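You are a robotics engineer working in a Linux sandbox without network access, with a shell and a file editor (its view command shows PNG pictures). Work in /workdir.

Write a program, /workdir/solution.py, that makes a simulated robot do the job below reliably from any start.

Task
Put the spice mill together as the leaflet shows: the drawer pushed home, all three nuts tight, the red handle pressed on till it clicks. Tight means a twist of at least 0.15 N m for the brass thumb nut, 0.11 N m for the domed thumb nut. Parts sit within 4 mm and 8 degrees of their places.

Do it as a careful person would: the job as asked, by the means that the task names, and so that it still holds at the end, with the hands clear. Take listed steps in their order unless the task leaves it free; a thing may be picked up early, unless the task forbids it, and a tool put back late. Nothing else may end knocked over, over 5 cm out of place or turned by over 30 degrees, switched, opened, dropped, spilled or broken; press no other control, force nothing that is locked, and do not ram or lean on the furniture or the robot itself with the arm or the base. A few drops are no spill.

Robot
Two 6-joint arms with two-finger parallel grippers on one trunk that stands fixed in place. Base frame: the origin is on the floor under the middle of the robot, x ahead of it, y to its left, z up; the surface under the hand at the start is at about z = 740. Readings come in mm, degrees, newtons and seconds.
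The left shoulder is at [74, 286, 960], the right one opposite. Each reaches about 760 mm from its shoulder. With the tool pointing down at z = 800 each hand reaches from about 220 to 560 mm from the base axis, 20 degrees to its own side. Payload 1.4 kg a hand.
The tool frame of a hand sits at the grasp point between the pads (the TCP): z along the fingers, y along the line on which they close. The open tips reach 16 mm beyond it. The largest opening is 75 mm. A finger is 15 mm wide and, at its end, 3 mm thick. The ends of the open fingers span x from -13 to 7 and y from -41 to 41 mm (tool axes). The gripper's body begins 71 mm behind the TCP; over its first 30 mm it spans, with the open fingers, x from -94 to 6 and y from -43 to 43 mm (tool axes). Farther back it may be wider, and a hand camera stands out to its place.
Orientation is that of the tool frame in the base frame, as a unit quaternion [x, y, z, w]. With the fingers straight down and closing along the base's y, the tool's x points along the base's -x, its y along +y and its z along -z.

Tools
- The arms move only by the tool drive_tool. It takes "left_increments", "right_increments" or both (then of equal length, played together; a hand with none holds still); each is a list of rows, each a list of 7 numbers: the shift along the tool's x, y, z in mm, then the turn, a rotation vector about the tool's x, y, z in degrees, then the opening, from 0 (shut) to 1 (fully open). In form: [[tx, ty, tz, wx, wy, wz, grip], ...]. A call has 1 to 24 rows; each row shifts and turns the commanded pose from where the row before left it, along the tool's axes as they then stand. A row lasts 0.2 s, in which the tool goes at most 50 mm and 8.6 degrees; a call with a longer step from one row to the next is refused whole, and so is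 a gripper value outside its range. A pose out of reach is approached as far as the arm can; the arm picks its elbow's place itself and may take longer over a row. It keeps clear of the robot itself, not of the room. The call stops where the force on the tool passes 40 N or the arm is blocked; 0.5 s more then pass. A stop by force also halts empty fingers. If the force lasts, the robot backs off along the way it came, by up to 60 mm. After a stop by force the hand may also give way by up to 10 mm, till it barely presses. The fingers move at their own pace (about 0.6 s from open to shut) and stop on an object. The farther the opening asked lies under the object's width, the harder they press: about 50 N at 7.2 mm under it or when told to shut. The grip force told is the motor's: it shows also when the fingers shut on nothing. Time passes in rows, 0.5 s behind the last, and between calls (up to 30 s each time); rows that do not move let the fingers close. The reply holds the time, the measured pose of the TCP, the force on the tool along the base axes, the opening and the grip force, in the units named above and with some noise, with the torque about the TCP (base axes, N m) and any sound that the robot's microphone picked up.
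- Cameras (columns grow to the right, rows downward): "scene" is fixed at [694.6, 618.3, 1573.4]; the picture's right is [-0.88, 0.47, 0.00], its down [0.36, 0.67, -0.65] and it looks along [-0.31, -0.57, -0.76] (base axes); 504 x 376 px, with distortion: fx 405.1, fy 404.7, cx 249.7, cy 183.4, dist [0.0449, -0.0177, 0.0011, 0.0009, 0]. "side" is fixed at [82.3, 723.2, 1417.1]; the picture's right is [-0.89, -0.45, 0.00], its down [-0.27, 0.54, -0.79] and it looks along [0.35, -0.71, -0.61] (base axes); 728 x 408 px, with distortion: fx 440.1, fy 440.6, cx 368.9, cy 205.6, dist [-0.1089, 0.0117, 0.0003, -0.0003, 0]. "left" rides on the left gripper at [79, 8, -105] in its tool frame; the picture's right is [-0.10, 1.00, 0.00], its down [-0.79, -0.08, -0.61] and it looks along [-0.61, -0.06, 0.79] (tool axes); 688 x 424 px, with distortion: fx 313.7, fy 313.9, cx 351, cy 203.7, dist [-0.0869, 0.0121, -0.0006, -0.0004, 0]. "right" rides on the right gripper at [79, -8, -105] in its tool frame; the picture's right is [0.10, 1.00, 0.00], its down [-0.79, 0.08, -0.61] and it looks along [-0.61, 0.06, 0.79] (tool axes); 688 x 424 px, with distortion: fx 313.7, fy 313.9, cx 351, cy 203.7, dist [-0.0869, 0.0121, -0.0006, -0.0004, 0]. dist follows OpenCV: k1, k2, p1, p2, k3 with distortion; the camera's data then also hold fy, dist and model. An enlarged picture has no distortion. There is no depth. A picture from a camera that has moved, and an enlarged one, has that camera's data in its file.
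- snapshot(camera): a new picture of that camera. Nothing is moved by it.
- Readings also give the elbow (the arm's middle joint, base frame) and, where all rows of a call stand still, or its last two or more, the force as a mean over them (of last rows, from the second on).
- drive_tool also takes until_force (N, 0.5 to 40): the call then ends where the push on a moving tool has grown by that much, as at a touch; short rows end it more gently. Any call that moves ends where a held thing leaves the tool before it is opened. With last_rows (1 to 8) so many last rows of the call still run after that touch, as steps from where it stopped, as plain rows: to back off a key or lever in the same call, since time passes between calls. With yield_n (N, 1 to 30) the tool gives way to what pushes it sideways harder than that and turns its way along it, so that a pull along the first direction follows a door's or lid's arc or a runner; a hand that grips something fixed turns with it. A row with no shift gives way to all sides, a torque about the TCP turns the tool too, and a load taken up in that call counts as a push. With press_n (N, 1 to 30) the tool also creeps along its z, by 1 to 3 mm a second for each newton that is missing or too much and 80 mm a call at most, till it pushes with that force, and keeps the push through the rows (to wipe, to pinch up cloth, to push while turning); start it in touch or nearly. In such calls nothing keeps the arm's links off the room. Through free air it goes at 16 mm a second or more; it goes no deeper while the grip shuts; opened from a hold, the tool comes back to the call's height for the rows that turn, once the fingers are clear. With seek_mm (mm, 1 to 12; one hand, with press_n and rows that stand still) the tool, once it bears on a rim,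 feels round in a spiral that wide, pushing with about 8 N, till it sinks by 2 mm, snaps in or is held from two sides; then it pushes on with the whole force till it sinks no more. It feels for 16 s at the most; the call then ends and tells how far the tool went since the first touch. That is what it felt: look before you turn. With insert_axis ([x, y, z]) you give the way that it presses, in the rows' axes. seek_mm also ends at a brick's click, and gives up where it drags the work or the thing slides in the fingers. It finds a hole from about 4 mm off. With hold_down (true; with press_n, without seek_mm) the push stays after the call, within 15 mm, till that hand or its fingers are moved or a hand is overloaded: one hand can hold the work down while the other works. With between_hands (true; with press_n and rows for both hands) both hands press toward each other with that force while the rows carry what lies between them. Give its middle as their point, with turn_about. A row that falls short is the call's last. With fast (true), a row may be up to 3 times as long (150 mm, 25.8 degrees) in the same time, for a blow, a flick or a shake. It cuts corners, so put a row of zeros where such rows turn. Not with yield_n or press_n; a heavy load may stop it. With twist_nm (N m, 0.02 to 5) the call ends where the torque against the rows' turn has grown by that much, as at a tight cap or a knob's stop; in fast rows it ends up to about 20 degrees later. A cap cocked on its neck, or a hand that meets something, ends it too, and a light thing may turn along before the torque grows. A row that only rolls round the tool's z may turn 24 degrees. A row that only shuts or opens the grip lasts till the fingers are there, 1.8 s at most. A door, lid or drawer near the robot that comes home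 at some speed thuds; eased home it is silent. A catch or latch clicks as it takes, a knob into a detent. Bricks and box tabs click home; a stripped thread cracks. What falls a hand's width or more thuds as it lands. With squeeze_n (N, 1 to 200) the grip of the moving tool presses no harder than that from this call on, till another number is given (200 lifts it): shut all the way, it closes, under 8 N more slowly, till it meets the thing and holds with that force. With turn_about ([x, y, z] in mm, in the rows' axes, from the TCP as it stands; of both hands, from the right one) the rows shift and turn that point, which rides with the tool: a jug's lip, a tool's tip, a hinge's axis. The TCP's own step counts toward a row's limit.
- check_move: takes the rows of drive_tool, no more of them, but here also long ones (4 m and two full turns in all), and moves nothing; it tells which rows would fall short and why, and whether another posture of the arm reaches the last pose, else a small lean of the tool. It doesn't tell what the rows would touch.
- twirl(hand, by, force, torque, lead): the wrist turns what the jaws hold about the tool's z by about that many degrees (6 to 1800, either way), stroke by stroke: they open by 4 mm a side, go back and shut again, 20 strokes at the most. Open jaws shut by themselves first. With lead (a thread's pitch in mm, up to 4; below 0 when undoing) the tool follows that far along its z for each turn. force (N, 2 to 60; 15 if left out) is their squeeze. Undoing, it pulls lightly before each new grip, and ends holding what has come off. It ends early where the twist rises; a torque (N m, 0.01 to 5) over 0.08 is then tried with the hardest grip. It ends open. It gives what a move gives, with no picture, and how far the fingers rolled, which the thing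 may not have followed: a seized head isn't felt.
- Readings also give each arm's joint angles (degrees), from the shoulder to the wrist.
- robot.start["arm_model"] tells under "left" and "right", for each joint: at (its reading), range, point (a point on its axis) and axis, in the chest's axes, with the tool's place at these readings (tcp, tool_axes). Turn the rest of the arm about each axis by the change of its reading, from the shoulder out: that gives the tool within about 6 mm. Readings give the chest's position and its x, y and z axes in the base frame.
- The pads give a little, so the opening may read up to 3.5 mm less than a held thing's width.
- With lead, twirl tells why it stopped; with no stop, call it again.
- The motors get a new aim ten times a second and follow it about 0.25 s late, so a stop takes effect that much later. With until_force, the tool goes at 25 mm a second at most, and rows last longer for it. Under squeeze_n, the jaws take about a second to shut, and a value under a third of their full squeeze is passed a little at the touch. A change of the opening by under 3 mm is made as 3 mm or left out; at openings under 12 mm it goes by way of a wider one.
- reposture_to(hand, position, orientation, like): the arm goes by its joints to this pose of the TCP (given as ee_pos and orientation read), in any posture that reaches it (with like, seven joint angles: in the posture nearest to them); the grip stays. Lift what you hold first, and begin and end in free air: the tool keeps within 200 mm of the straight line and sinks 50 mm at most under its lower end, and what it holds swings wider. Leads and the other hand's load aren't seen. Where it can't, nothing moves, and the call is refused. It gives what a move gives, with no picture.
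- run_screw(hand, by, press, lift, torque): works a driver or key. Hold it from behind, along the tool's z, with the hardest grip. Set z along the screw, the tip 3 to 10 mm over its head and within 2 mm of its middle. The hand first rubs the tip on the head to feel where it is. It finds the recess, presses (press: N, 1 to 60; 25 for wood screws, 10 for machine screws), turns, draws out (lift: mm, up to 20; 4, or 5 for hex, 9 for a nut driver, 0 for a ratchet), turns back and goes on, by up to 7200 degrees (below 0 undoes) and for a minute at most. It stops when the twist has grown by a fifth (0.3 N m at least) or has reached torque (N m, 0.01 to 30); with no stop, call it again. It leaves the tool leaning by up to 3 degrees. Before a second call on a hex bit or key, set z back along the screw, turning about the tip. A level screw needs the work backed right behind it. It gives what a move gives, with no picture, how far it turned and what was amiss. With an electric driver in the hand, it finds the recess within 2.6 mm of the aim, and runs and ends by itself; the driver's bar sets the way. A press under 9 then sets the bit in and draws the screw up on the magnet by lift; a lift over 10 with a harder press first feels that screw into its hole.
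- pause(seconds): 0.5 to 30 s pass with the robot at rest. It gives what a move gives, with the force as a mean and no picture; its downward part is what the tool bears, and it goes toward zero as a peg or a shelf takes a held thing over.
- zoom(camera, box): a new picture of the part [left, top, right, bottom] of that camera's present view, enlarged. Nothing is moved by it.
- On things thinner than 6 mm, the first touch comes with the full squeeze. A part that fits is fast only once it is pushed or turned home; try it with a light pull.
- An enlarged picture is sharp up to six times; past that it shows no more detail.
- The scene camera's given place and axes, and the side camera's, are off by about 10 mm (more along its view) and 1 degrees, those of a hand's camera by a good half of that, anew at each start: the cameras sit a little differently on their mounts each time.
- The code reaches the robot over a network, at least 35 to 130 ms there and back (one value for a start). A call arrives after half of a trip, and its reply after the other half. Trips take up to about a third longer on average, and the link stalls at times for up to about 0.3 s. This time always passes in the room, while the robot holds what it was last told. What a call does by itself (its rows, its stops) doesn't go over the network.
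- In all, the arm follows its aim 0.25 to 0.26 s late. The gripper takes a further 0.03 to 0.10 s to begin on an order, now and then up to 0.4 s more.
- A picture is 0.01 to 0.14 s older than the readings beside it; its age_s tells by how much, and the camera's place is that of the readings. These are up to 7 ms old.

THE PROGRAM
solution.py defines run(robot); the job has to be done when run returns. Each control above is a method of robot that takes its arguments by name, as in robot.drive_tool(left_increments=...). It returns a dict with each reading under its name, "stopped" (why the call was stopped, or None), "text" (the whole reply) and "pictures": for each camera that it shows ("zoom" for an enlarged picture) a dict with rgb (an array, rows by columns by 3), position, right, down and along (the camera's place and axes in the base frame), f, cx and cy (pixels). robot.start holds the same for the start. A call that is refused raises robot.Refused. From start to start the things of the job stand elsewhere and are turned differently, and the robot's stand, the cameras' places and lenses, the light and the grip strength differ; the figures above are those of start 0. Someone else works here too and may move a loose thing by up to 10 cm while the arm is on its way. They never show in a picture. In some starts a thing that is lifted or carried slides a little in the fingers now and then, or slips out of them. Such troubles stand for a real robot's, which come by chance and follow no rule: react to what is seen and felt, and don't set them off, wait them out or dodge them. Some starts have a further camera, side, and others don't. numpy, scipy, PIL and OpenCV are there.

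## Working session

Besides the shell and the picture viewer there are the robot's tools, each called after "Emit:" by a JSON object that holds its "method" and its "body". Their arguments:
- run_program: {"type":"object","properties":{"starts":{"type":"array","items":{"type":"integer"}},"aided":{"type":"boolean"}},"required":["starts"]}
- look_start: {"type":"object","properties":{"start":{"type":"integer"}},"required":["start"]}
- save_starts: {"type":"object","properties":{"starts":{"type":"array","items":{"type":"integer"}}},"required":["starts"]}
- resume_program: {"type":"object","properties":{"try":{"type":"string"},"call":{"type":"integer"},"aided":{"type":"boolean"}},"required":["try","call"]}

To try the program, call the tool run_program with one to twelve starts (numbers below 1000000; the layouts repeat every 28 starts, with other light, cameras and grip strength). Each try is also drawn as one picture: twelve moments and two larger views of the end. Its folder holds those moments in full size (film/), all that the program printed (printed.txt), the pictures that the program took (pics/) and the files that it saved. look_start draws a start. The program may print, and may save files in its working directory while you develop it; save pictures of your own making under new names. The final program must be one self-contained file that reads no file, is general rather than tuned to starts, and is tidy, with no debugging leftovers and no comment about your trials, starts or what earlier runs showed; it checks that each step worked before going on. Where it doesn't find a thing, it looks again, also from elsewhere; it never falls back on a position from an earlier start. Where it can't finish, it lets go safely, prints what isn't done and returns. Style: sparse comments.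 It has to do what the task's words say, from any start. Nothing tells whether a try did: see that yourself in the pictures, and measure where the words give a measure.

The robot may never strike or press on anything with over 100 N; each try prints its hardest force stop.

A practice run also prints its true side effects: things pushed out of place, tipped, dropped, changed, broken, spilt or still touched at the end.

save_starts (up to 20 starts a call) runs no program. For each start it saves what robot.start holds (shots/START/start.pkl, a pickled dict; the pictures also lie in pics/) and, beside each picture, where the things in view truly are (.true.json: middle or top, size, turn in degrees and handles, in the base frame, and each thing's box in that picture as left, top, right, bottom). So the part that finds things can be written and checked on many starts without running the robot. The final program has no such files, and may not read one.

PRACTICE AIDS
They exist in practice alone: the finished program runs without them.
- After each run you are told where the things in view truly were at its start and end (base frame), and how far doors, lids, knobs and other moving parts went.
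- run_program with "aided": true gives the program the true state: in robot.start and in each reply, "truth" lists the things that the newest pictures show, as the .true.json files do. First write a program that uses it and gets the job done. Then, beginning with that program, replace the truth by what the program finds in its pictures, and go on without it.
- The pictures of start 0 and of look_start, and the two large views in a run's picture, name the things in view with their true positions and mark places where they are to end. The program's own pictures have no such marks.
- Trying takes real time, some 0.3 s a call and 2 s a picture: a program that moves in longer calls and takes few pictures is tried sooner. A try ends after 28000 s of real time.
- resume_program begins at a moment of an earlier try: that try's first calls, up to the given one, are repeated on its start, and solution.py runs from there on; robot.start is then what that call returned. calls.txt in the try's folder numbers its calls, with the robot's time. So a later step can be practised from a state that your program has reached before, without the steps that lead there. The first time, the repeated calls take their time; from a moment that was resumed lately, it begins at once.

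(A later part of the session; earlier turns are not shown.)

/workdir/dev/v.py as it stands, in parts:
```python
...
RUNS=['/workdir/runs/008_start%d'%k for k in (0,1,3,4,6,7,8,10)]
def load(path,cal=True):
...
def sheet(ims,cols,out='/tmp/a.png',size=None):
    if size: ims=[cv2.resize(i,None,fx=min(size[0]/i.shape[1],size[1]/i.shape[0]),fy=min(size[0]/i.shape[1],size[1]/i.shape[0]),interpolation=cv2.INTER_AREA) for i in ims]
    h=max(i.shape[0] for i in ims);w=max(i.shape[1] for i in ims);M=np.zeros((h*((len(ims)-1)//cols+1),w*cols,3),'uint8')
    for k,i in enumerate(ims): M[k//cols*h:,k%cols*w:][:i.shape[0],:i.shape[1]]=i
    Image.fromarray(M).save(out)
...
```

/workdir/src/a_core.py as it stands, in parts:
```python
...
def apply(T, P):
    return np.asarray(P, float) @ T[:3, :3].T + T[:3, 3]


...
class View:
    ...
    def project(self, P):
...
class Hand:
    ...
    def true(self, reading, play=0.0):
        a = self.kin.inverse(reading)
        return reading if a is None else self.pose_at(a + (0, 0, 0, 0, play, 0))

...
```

```bash
cd /workdir; cat src/d_shapes.py dev/rec.py dev/e5.py dev/off.py dev/v.py
```

```text
# ---------------------------------------------------------------- the gripper and the parts

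FINGER = np.array([(-70, -90, 2.5, 24), (-50.1, -61.4, 2.5, 23.86), (-30, -46.9, 2.2, 15.61), (-10.4, -28.5, 0.58, 7.64), (16, -6.4, 0, 2.84)])
HOUSINGS = np.array([((-94, -45, -120), (7, 45, -59)), ((-80, -36, -150), (-8, 36, -120)), ((-134, -90, -230), (46, 90, -140)),
                     ((66, -25, -131), (103, 25, -93)), ((-14, -15, -135), (70, 15, -105))], float)
AROUND = range(0, 360, 15)
LEANS = (-20, -10, 0, 10, 18, 26, 34, 42)
SIDEWAYS = (-90, -60, -50, 50, 60, 75, 90)


def finger_pair(width):
    rings = np.array([[(6, inner, z), (6, outer, z), (3 + back / 2, outer, z), (back, inner + 2, z), (back, inner, z)]
                      for z, back, inner, outer in FINGER]) + (0, width / 2, 0)
    return solid(rings), solid(rings[:, ::-1] * (1, -1, 1))


def gripper(width):
    return Shape(*finger_pair(width), block((-94, 7), (-45, 45), (-100, -59)))


def box_distance(P, low, high):
    return np.maximum(low - P, P - high).max(1)


def gripper_distance(P, shut, opened):
    """Distance of points in the tool frame from the hand, with the fingers anywhere between two widths."""
    x, y, z = P.T
    back, outer = np.interp(z, FINGER[:, 0], FINGER[:, 1]), np.interp(z, FINGER[:, 0], FINGER[:, 3])
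    finger = np.max([z - 16, -80 - z, x - 6, 0.77 * (back - x), shut / 2 - abs(y), 0.93 * (abs(y) - opened / 2 - outer)], axis=0)
    return np.min([finger, *(box_distance(P, *box) for box in HOUSINGS)], axis=0)


def gripper_corners(width):
    tips = [(x, side * (width / 2 + y), z) for z, back, inner, outer in FINGER[[0, 4]] for x in (back, 6) for y in (0, outer) for side in (1, -1)]
    return np.array(tips + [corner for box in HOUSINGS for corner in itertools.product(*box.T)])


def surface_points(piece, spacing=4.0):
    points, faces = piece
    a, b, c = points[faces.T]
    size = np.cumsum(np.linalg.norm(np.cross(b - a, c - a), axis=1) / 2 + 1e-9)
    chosen = np.searchsorted(size, np.arange(0, size[-1], spacing ** 2))
    shares = np.random.default_rng(0).dirichlet((0.6, 0.6, 0.6), len(chosen))
    return np.einsum('nk,nkj->nj', shares, points[faces[chosen]])


def disc_profile(inner, outer, height, inside, outside):
    """A ring with chamfers of the given sizes."""
    lower = [(inner, inside), (inner + inside, 0), (outer - outside, 0), (outer, outside)]
    return lower + [(r, height - z) for r, z in lower[::-1]]


def peg(radius, low, high, T):
    return lathe([(0, low), (radius, low), (radius, high - 0.8), (radius - 0.8, high), (0, high)], T, 14)


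def rim(radius, height, T=np.eye(4)):
    """The edge of a hole in a flat top."""
    return lathe([(radius, height), (radius + 0.01, height), (radius, height + 0.02)], T)


Grip = collections.namedtuple('Grip', 'pose width lean')


def grips(point, width, floor, beyond=5.0, yaws=AROUND, leans=LEANS):
    """Tool poses that pinch a part at a point, with the tips past it but above the floor."""
    found = []
    for yaw, lean in itertools.product(yaws, leans):
        room = (point[2] - floor - 6.2 * abs(np.sin(np.radians(lean)))) / np.cos(np.radians(min(abs(lean), 85)))
        found.append(Grip(pointing(point, yaw, lean) @ shift(z=np.clip(room, 1.5, beyond) - 16), width, lean))
    return found


class Part:
    """A thing of the job. Its origin is at the foot of its axis."""

    def __init__(self, name, pieces, grips=(), spin=True, flips=False):
        self.name, self.shape, self.grips, self.spin, self.flips = name, Shape(*pieces), grips, spin, flips
        self.cloud = surface_points(self.shape.at(np.eye(4)))
        self.box = np.array([self.shape.points.min(0), self.shape.points.max(0)])
        self.height, self.radius = self.box[1, 2], np.linalg.norm(self.shape.points[:, :2], axis=1).max()
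        self.pose = None
        self.seat = None

    @property
    def middle(self):
        return apply(self.pose, self.box.mean(0))

    def corners(self, T):
        return apply(T, list(itertools.product(*self.box.T)))


STUDS = (shift(-54, 54), shift(54, -54))
PIN = shift(88)


def make_parts():
    both, turns = LEANS + SIDEWAYS, (np.eye(4), turn(z=180))
    body = [block((-64, 72), (-72, 72), (0, 10.6), 2), block((-70.2, 70.2), (-70.2, 70.2), (64.8, 74.8), 6.5),
            block((-62.2, 62), (47.4, 61.8), (10.6, 64.8)), block((-62.2, 62), (-61.8, -47.4), (10.6, 64.8)),
            block((50, 61.9), (-47.4, 47.4), (10.6, 64.8)), rim(20.5, 74.8), *(peg(2.85, 74.8, 99.2, T) for T in STUDS)]
    drawer = [block((-7.7, 0), (-52.8, 52.8), (0, 41.3), 1),
              block((0, 100.2), (-46.1, 46.1), (0, 2, 33.4, 35, 36, 36, 35, 33.4, 4.4), 3, (1, 0, 0, 0.4, 1.8, 3.5, 4.9, 5.3, 5.3)),
              lathe([(0, 0), (4.7, 0), (4.7, 6.3), (8.8, 9.2), (8.8, 18.7), (7.3, 20.2), (0, 20.2)], shift(-7.7, 0, 21.2) @ turn(y=-90), 16)]
    hopper = [lathe([(25.5, 0), (31.05, 0), (31.05, 13), (29.2, 13), (41.9, 35.8), (38.8, 35.8), (25.5, 13)], sides=36),
              lathe([(4.2, 34.5), (10.1, 34.5), (10.1, 49.3), (9.4, 50), (5.7, 50), (4.2, 48.5)], sides=20),
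              *(block((9, 41), (-4, 4), (34.4, 38.2), T=T) for T in turns), *(block((28, 88), (-12.05, 12.05), (0, 3.5), 6.3, T=T) for T in turns),
              *(rim(3.55, 3.5, T @ shift(76.4)) for T in turns)]
    crank = [lathe([(4.1, 0), (11.03, 0), (11.03, 15.1), (10.33, 15.8), (5.05, 15.8), (4.1, 14.85)]), block((8, 95.8), (-6.7, 6.7), (0, 5), 1),
             peg(2.92, 5, 23.6, PIN)]
    ring = [(14.7, 0), (19, 0), (20, 1), (20, 16), (24.5, 16), (24.5, 27), (23.5, 28), (18.95, 28), (14.7, 15.8)]
    spindle = [(0, 0), (3, 0), (3, 10), (13.5, 10), (8, 29.3), (3.93, 29.3), (3.93, 109.7), (2.85, 110.4), (2.85, 122.8), (2.05, 123.6), (0, 123.6)]
    nut = [(3.3, 0), (7.7, 0), (7.7, 7.3), (11.25, 7.3), (11.25, 19.3), (11, 20), (4.16, 20), (3.3, 19.15)]
    wheel = [(4.47, 0), (16.7, 0), (16.7, 8.55), (16.58, 9), (5.28, 9), (4.47, 8.2)]
    dome = [(3.2, 0.8), (4.05, 0), (10.4, 0), (10.9, 0.5), (10.9, 13.7), (10.65, 13.9), (10, 16.7), (8.05, 19.7), (4.8, 22), (0, 23), (0, 10), (3.2, 10)]
    handle = [(3, 1.5), (4.5, 0), (8.9, 0), (12.92, 10), (13, 18), (11.96, 26), (7.85, 31.2), (4, 32.6), (0, 33), (0, 15), (3, 15)]
    walls = [g for y in (43.5, -43.5) for g in grips((28, y, 29), 5.3, 0, 12, (0, 180))]
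    walls += grips((-1.2, 0, 29), 13, 0, 12, (90, 270), (0,)) + grips((97.5, 0, 29), 5.3, 0, 12, (90, 270), (0,))
    parts = [Part('body', body, spin=False), Part('drawer', drawer, walls, spin=False),
             Part('ring burr', [lathe(ring, sides=36)], grips((0, 0, 23.5), 49, 17.5, 6, leans=both)),
             Part('spindle', [lathe(spindle, sides=16)], grips((0, 0, 98), 7.9, 0, 12, leans=both)),
             Part('hopper', hopper, grips((0, 0, 46), 20.2, 39.5, 7), spin=False),
             Part('spacer', [lathe(disc_profile(4.42, 8.02, 12, 0.82, 0.5))], grips((0, 0, 7.5), 16, 2, 4, leans=both), flips=True),
             Part('wheel', [lathe(wheel, sides=36)], grips((0, 0, 6), 33.6, 1.8, 4.2, leans=both), flips=True),
             Part('crank', crank, grips((0, 0, 12), 22, 6, 6), spin=False),
             Part('domed nut', [lathe(dome)], grips((0, 0, 9), 22, 2.5, 5.5, leans=both)),
             Part('handle', [lathe(handle, sides=24)], grips((0, 0, 16), 26, 2, 7, leans=both))]
    for which in ('first', 'second'):
        parts += [Part(which + ' washer', [lathe(disc_profile(3.55, 10.5, 3, 0.6, 0.5))], grips((0, 0, 2), 21, -2.5, 3), flips=True),
                  Part(which + ' brass nut', [lathe(nut)], grips((0, 0, 14), 22.8, 6, 6, leans=both))]
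    return {part.name: part for part in parts}
# development only: records the robot's replies for offline replay
import pickle as _pk, time as _time, builtins as _bi
class Recorder:
    def __init__(s, robot):
        s._r=robot; s.Refused=robot.Refused; s.start=robot.start; s.calls=0; s.truth=robot.start.get('truth'); s.now=0
        s._f=open('calls.pkl','wb'); s._put('start',{},robot.start)
    def _put(s,name,k,r):
        r=dict(r)
        r['pictures']={c:{a:b for a,b in p.items() if a!='rgb'} for c,p in r.get('pictures',{}).items()}
        _pk.dump((name,k,r),s._f); s._f.flush()
    def __getattr__(s,name):
        def f(**k):
            try: r=getattr(s._r,name)(**k)
            except s.Refused as e:
                s._put(name,k,{'refused':str(e)}); raise
            s.calls+=1; s._put(name,k,r); s.truth=r.get('truth',s.truth); s.now=r.get('time',s.now)
            return r
        return f
_LOG=[None,None]
def note(*a):
    if _LOG[0] is None: _LOG[0]=open('out.txt','w')
    r=_LOG[1]
    _bi.print('[%d %.0fs]'%(r.calls,r.now) if r is not None else '',*[np.round(x,2) if isinstance(x,(np.ndarray,float,np.floating)) else x for x in a],file=_LOG[0],flush=True)
np.set_printoptions(suppress=True,linewidth=170,precision=2)
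def truth(robot,name):
    return [t for t in robot.start['truth'] if name in t['name']]
SURVEY=((250,-560,930,-25,0),(410,-540,925,-75,0),(430,-420,925,45,0),(250,-340,925,10,-8),(380,-300,945,0,15),
        (430,-230,925,-65,0),(330,-260,905,105,0),(420,-110,925,75,0),(250,-130,930,25,0),(330,-30,935,-20,0))
def run(robot):
    robot=_LOG[1]=Recorder(robot)
    H={n:Hand(robot,n) for n in ('left','right')}
    park=lambda h:h.swing([h.angles(pointing((250,-h.kin.sign*430,1000),-h.kin.sign*20))])
    for n in ('right','left'):
        h=H[n];s=h.kin.sign;park(H['left' if n=='right' else 'right'])
        for k,(x,y,z,yaw,lean) in enumerate(SURVEY):
            y=y if s>0 else -y-(100 if y<-500 else 50 if y<-400 else 0)
            a=h.angles(pointing((x,y,z),s*yaw,lean))
            st=h.swing([a]);h.look();note('survey',n,k,st,h.kin.slack(a))
            if k==3:
                for w in (75,30,0,75):
                    h.fingers(w)
                    if w==75 and h.width<74: h.fingers(w)
                    h.look(apply(h.pose,[[0,-48,-25],[0,48,-25],[0,-40,16],[0,40,16]]));note('fingers',n,h.width)
                    if w==0: h.fingers(75);break
    T={t['name']:t for t in robot.truth}
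    last='left'
    for name,rad in (('iron hopper',90),('washer',14),('ring burr',32),('burr spindle',65),('brass thumb nut',18),('wooden mill body',95),('red crank handle',20),('brass setting wheel',22),('iron crank',56),('mill drawer',80),('domed thumb nut',18),('white spacer',14)):
        ts=truth(robot,name)
        if not ts: continue
        c=np.array(ts[0]['centre'])
        n='left' if c[1]>0 else 'right'
        h=H[n]
        if n!=last: park(H[last]);last=n
        az=heading(c-h.kin.base);done=0
        for dy,lean in ((0,0),(70,10),(-60,25),(20,35),(-20,20),(0,30),(35,20)):
            R=pointing(c,az+dy,lean)
            cam=R@h.camera
            ray=cam[:3,:3]@unit([0,-.3,1])
            for dist in (max(170,rad*3),200,230,260,290,320):
                P=moved(R,c-ray*max(dist,rad*2.8)-cam[:3,3])
                if min(P[2,3],(P@h.camera)[2,3]-10)>(900 if c[0]>430 or rad>60 else 830) and h.slack(P)>3: break
            else: continue
            def high(T):
                a=h.angles(T)
                while h.pose_at(a)[2,3]<935: a=a+[0,-2,0,1,0,0]
                return a
            st=h.swing([high(h.pose),high(P),h.angles(P)])
            h.look(c[None],rad+14);note('close',name,n,st)
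            done+=1
            if done==3: break
import pickle,glob,sys,os,time
from PIL import Image
def source(*names):
    return '\n'.join(open(f).read() for f in sorted(glob.glob('/workdir/src/*.py')) if not names or os.path.basename(f)[0] in names)
def load_calls(path):
    f=open(path+'/calls.pkl','rb');C=[]
    while True:
        try: C.append(pickle.load(f))
        except EOFError: break
    files=sorted((x for x in glob.glob(path+'/pics/*.png')),key=lambda x:int(os.path.basename(x).split('_')[0]))
    first=[x for x in files if os.path.basename(x).startswith('000_')];files=[x for x in files if x not in first]
    n=sum(len(r['pictures']) for _,_,r in C[1:]);files=files[len(files)-n:] if len(files)>n else files
    it=iter(files)
    for k,(name,args,r) in enumerate(C):
        for c,p in r['pictures'].items():
            p['file']=(path+f'/pics/000_{c}.png') if k==0 else next(it,None)
    return C
def with_rgb(r):
    import numpy as np
    r=dict(r);r['pictures']={c:dict(p,rgb=np.array(Image.open(p['file']).convert('RGB')) if os.path.exists(p['file']) else np.zeros((424,688,3),'uint8')) for c,p in r['pictures'].items()};return r
class Fake:
    class Refused(Exception): pass
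        s.C=load_calls(path);s.start=with_rgb(s.C[0][2]);s.calls=0;s.now=0
    def __getattr__(s,name):
        def f(**k):
            s.calls+=1
            if s.calls>=len(s.C): raise SystemExit('end of record')
            n,a,r=s.C[s.calls]
            if n!=name: raise SystemExit(f'replay diverged at {s.calls}: {name} vs {n}')
            if 'refused' in r: raise s.Refused(r['refused'])
            s.now=r.get('time',s.now)
            return with_rgb(r)
        return f
from off import *
exec(source())
np.set_printoptions(suppress=True,linewidth=190,precision=2)
def note(*a): print(*a)
RUNS=['/workdir/runs/008_start%d'%k for k in (0,1,3,4,6,7,8,10)]
def load(path,cal=True):
    F=Fake(path);H={n:Hand(F,n) for n in ('left','right')};out=[]
    if cal:
        c=pickle.load(open(path+'/cal.pkl','rb'))
        for n,h in H.items():
            h.offsets,h.sag,h.tip,h.root,h.camera=c[0][n]
    tag={int(t[0][1:]):t[2:] for t in (l.split() for l in open(path+'/out.txt'))}
    for k,(name,a,r) in enumerate(F.C):
        if name=='drive_tool':
            for h in H.values(): h.reply=r
        if name in('snapshot','zoom'):
            h=H[a['camera']];v=View(list(with_rgb(r)['pictures'].values())[0]);v.hand=h;v.width=h.width;v.reading=v.given@inv(h.nominal);h.locate(v)
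            v.tag=' '.join(tag[k]);v.truth=r['truth'];v.run=path.split('start')[-1];out.append(v)
    if cal:
        for v,p in zip([v for v in out if v.tag.startswith('survey')],c[1]): v.hand.locate(v,p)
    return H,out
def draw(view,items,scale=1,text=None,spacing=5,crop=False):
    im=cv2.resize(view.rgb,None,fx=scale,fy=scale,interpolation=cv2.INTER_CUBIC);all=[]
    for n,(shape,T) in enumerate(items):
        e=Edges(view,shape,T,[s.at(t) for m,(s,t) in enumerate(items) if m!=n],spacing=spacing,most=3000)
        for u in (e.uv+.5)*scale-.5: cv2.circle(im,tuple(np.round(u*16).astype(int)),10,[(0,255,0),(255,0,255),(0,255,255)][n%3],-1,cv2.LINE_AA,4);all.append(u)
    if crop and all:
        a=np.maximum(np.min(all,0)-20,0).astype(int);b=(np.max(all,0)+20).astype(int);im=im[a[1]:b[1],a[0]:b[0]].copy()
    if text: cv2.putText(im,text,(3,14),0,.5,(255,255,0),1,cv2.LINE_AA)
    return im
def sheet(ims,cols,out='/tmp/a.png',size=None):
    if size: ims=[cv2.resize(i,None,fx=min(size[0]/i.shape[1],size[1]/i.shape[0]),fy=min(size[0]/i.shape[1],size[1]/i.shape[0]),interpolation=cv2.INTER_AREA) for i in ims]
    h=max(i.shape[0] for i in ims);w=max(i.shape[1] for i in ims);M=np.zeros((h*((len(ims)-1)//cols+1),w*cols,3),'uint8')
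    for k,i in enumerate(ims): M[k//cols*h:,k%cols*w:][:i.shape[0],:i.shape[1]]=i
    Image.fromarray(M).save(out)
def onplane(view,uv,axis,value,F=np.eye(4)):
    C=inv(F)@view.pose;r=view.rays(uv)@C[:3,:3].T
    return C[:3,3]+r*((value-C[axis,3])/r[:,axis])[:,None]
```

View /workdir/start0/pics/000_scene.png

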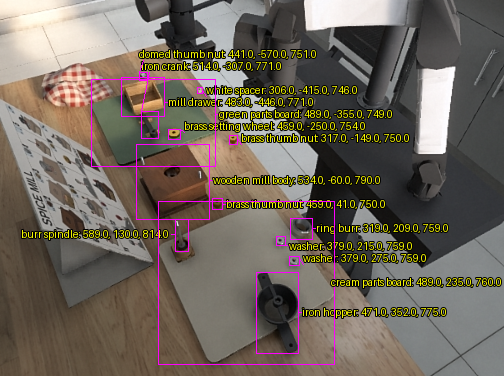

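```bash
cd /workdir; cat dev/t3.py dev/t4.py; ls runs/008_start0 runs/008_start0/pics | head -80; python3 - <<'E'
import json
for t in json.load(open('shots/0/pics/000_scene.true.json')) if True else []: print(t)
E
```

```text
from v import *
_m=match_views
def cached(views):
    f=p+'/match.pkl'
    if not os.path.exists(f): pickle.dump(_m(views),open(f,'wb'))
    return pickle.load(open(f,'rb'))
import v as _v;_v.match_views=cached
for k in sys.argv[1:]:
    p='/workdir/runs/008_start'+k;H,V=load(p,False);t=time.time()
    for v in V:
        if v.tag.startswith('fingers') and v.width>70: assert find_mount(v.hand,v)
    S=[v.hand.locate(v) for v in V if v.tag.startswith('survey')]
    calibrate(list(H.values()),S)
    pickle.dump(({n:(h.offsets,h.sag,h.tip,h.root,h.camera) for n,h in H.items()},[v.pose for v in S]),open(p+'/cal.pkl','wb'))
from meas import *
S={'brass':([(3.3,0),(7.8,0),(7.8,6.9),(11.3,6.9),(11.3,19.3),(10.9,20),(4.2,20),(3.4,19.2)],20),
'wheel':([(4.5,0),(16.8,0),(16.8,8.3),(16.4,9),(5.3,9),(4.5,8.2)],9),
'spacer':([(4.5,0),(7.5,0),(8,.5),(8,11.5),(7.5,12),(5.3,12),(4.5,11.2)],12),
'washer':([(3.6,0),(10,0),(10.5,.5),(10.5,2.5),(10,3),(4.2,3),(3.6,2.4)],3),
'burr':([(14.5,0),(19.6,0),(19.6,15.5),(24.5,15.5),(24.5,27),(23.5,28),(19,28),(14.5,14.5)],28)}
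if not os.path.exists('/tmp/obs.pkl'):
  O=[]
  for n,(pr,h) in S.items():
    sh=Shape(lathe(pr))
    for v in close(n):
        if v.t['tilt']>3: continue
        g=standing(np.array(v.t['centre'])-UP*h/2);T,s=fit(sh,[v],g,(8,8,1.5,.5,.5,.01))
        if s>.55 and (v.run,n)!=('8','brass'): O.append((v.run,v.hand,n,v.reading,apply(inv(v.pose),T[:3,3]),g[:3,3]))
  pickle.dump(O,open('/tmp/obs.pkl','wb'))
O=pickle.load(open('/tmp/obs.pkl','rb'))
HH={}
for r in RUNS:
    F=Fake(r);c=pickle.load(open(r+'/cal.pkl','rb'))
    for n in ('left','right'):
        h=HH[r.split('start')[-1],n]=Hand(F,n);h.offsets,h.sag,h.tip,h.root,h.camera=c[0][n]
def feats(h,a):
    R=h.kin.forward(a)[:3,:3];a5=direction(a[0]+90);a6=rot((0,0,a[0]))@rot((0,a[1]+a[2]+a[3],0))@[1,0,0]
    t=lambda ax,v:ax@np.cross(v,-UP)
    L=h.kin.levers(a)
    return {'5z':(3,t(a5,R[:,2])),'5x':(3,t(a5,R[:,0])),'6z':(4,t(a6,R[:,2])),'6x':(4,t(a6,R[:,0])),'6s':(4,np.tanh(20*t(a6,R[:,2]+.15*R[:,0]))),
      '7x':(5,t(R[:,2],R[:,0])),'7s':(5,np.tanh(20*t(R[:,2],R[:,0]))),'2':(1,L[1]),'3':(2,L[2]),
      'g1':(0,a[0]/57),'g2':(1,(a[1]-20)/57),'g3':(2,(a[2]-90)/57),'g4':(3,(a[3]-70)/57),'g5':(4,a[4]/57),'g6':(5,a[5]/57)}
rows=[];y=[];runs=sorted({o[0] for o in O});grp=sorted({o[:3] for o in O})
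for run,hn,n,rd,pc,tr in O:
    h=HH[run,hn];a=h.kin.inverse(rd);P=lambda a:apply(h.pose_at(a)@h.camera,pc);p=P(a)
    J=np.array([(P(a+.01*e)-p)*100 for e in np.eye(6)]).T;f=feats(h,a)
    g=np.zeros((3,3*len(grp)));k=grp.index((run,hn,n));g[:,3*k:3*k+3]=np.eye(3)
    rows.append((np.array([J[:,j]*v for j,v in f.values()]).T,g));y.append(tr-p)
A=np.vstack([r[0] for r in rows]);B=np.vstack([r[1] for r in rows]);y=np.hstack(y);Q=np.eye(len(y))-B@np.linalg.pinv(B);A=Q@A;y=Q@y;names=list(f)
print('base',y.reshape(-1,3).std(0));sel=[]
for it in range(6):
    res=[(np.std(y-A[:,sel+[k]]@np.linalg.lstsq(A[:,sel+[k]],y,rcond=None)[0]),k) for k in range(len(names)) if k not in sel];res.sort();sel.append(res[0][1])
    x=np.linalg.lstsq(A[:,sel],y,rcond=None)[0];print([names[k] for k in sel],x,(y-A[:,sel]@x).reshape(-1,3).std(0),[(names[k],round(s,2)) for s,k in res[1:3]])
X={}
for run in runs:
    o=[o for o in O if o[0]==run];p=np.array([apply(HH[run,x[1]].true(x[3])@HH[run,x[1]].camera,x[4]) for x in o]);t=np.array([x[5] for x in o])
    a=p-p.mean(0);b=t-t.mean(0);th=np.degrees(np.arctan2((b[:,0]*a[:,1]-b[:,1]*a[:,0]).sum(),(a[:,:2]*b[:,:2]).sum()))
    X[run]=standing(p.mean(0)*(1,1,0),th)@frame(-t.mean(0)*(1,1,0));e=p-apply(X[run],t);print(run,round(th,2),e.mean(0),e.std(0))
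pickle.dump(X,open('/workdir/dev/gauge.pkl','wb'))
runs/008_start0:
cal.pkl
calls.pkl
calls.txt
film
film.png
match.pkl
out.txt
pics
printed.txt
solution.py

runs/008_start0/pics:
000_left.json
000_left.png
000_right.json
000_right.png
000_scene.json
000_scene.png
000_side.json
000_side.png
004_right.json
004_right.png
006_right.json
006_right.png
009_right.json
009_right.png
011_right.json
011_right.png
013_zoom.json
013_zoom.png
015_zoom.json
015_zoom.png
018_zoom.json
018_zoom.png
021_right.json
021_right.png
024_right.json
024_right.png
027_right.json
027_right.png
029_right.json
029_right.png
031_right.json
031_right.png
034_right.json
034_right.png
037_left.json
037_left.png
040_left.json
040_left.png
042_left.json
042_left.png
045_left.json
045_left.png
047_zoom.json
047_zoom.png
049_zoom.json
049_zoom.png
051_zoom.json
051_zoom.png
055_left.json
055_left.png
057_left.json
057_left.png
060_left.json
060_left.png
062_left.json
062_left.png
064_left.json
064_left.png
067_left.json
067_left.png
069_zoom.json
069_zoom.png
072_zoom.json
072_zoom.png
075_zoom.json
075_zoom.png
077_zoom.json
time_s
things
```

```bash
cd /workdir; python3 - <<'E'
import json,glob
import numpy as np, cv2
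print(json.load(open('shots/0/pics/000_scene.true.json'))['things'][:2])
ims=[]
for s in range(14):
    T={}
    for f in glob.glob(f'shots/{s}/pics/*.true.json'):
        for t in json.load(open(f))['things']: T[t['name'],round(t['centre'][0]),round(t['centre'][1])]=t
    im=np.full((500,1150,3),255,np.uint8)
    P=lambda p:(int(520-p[1]*.9),int(700-p[0]*.9))
    for t in T.values():
        c=np.array(t['centre']);a=np.radians(t['yaw']);sx,sy=t['size'][:2]
        R=np.array([[np.cos(a),-np.sin(a)],[np.sin(a),np.cos(a)]])
        pts=np.array([P(c[:2]+R@(i*sx/2,j*sy/2)) for i,j in ((1,1),(-1,1),(-1,-1),(1,-1))])
        cv2.polylines(im,[pts],True,(0,0,0) if t['tilt']<5 else (0,0,255),2)
        if 'board' not in t['name']: cv2.putText(im,t['name'].split()[-1][:4] if 'nut' not in t['name'] else t['name'][:4],P(c+(0,-12,0)),0,.8,(255,0,0),2)
    cv2.putText(im,str(s),(10,40),0,1.3,(0,0,0),3)
    for y in (300,-300): cv2.circle(im,P((60,y)),int(430*.9),(0,160,0),1)
    ims.append(cv2.resize(im,None,fx=.5,fy=.5,interpolation=cv2.INTER_AREA))
ims.append(ims[0]*0)
cv2.imwrite('/tmp/a.png',np.vstack([np.hstack(ims[k:k+3]) for k in range(0,15,3)]))
E
```

```text
[{'name': 'wooden mill body', 'centre': [534.0, -60.0, 790.0], 'size': [144.0, 142.0, 100.0], 'yaw': -90.0, 'tilt': 0, 'foot_top_z': [740.0, 840.0], 'box': [136, 144, 209, 219]}, {'name': 'mill drawer', 'centre': [483.0, -446.0, 771.0], 'size': [106.0, 128.0, 42.0], 'yaw': -4.0, 'tilt': 0, 'foot_top_z': [750.0, 792.0], 'box': [121, 77, 164, 116]}]
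```

View /tmp/a.png

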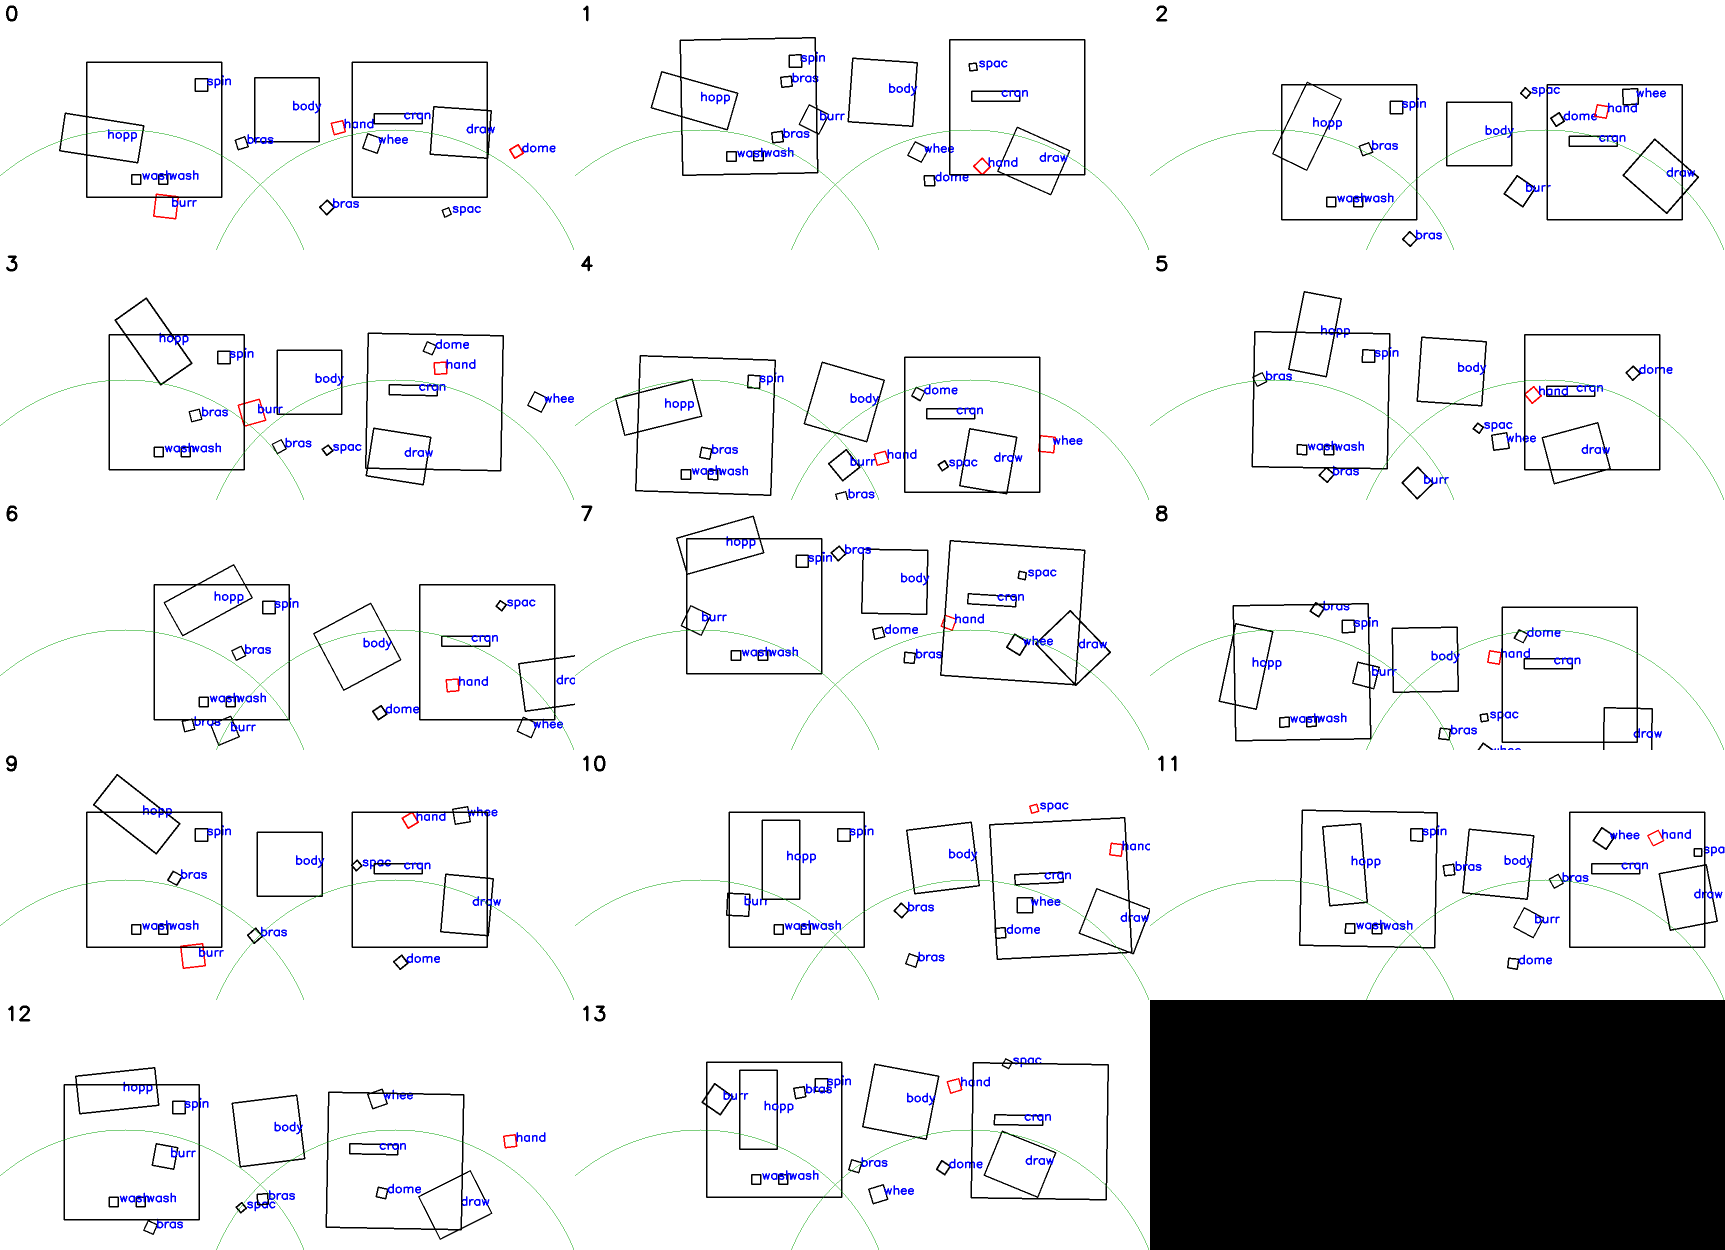

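```bash
cd /workdir/dev; export OMP_NUM_THREADS=1; cat > t5.py <<'E'
from v import *
G=pickle.load(open('gauge.pkl','rb'));ims=[]
for r in RUNS[:3]:
    H,V=load(r)
    for key in ('washer','spindle','iron crank'):
        v=[v for v in V if v.tag.startswith('close') and key in v.tag]
        if v:
            im=v[-1].rgb.copy();ims.append(im)
            if key=='washer':
                t=[t for t in v[-1].truth if t['name']=='washer'][0];c=apply(G[v[-1].run],t['centre'])
                for z in (750,760,770,780):
                    u=v[-1].project(np.r_[c[:2],z]).astype(int);cv2.circle(im,tuple(u),2,(255,0,0),-1);cv2.putText(im,str(z),tuple(u+5),0,.5,(255,0,0))
sheet(ims,3,size=(560,350))
E
python3 t5.py
```

```text
(no output)
```

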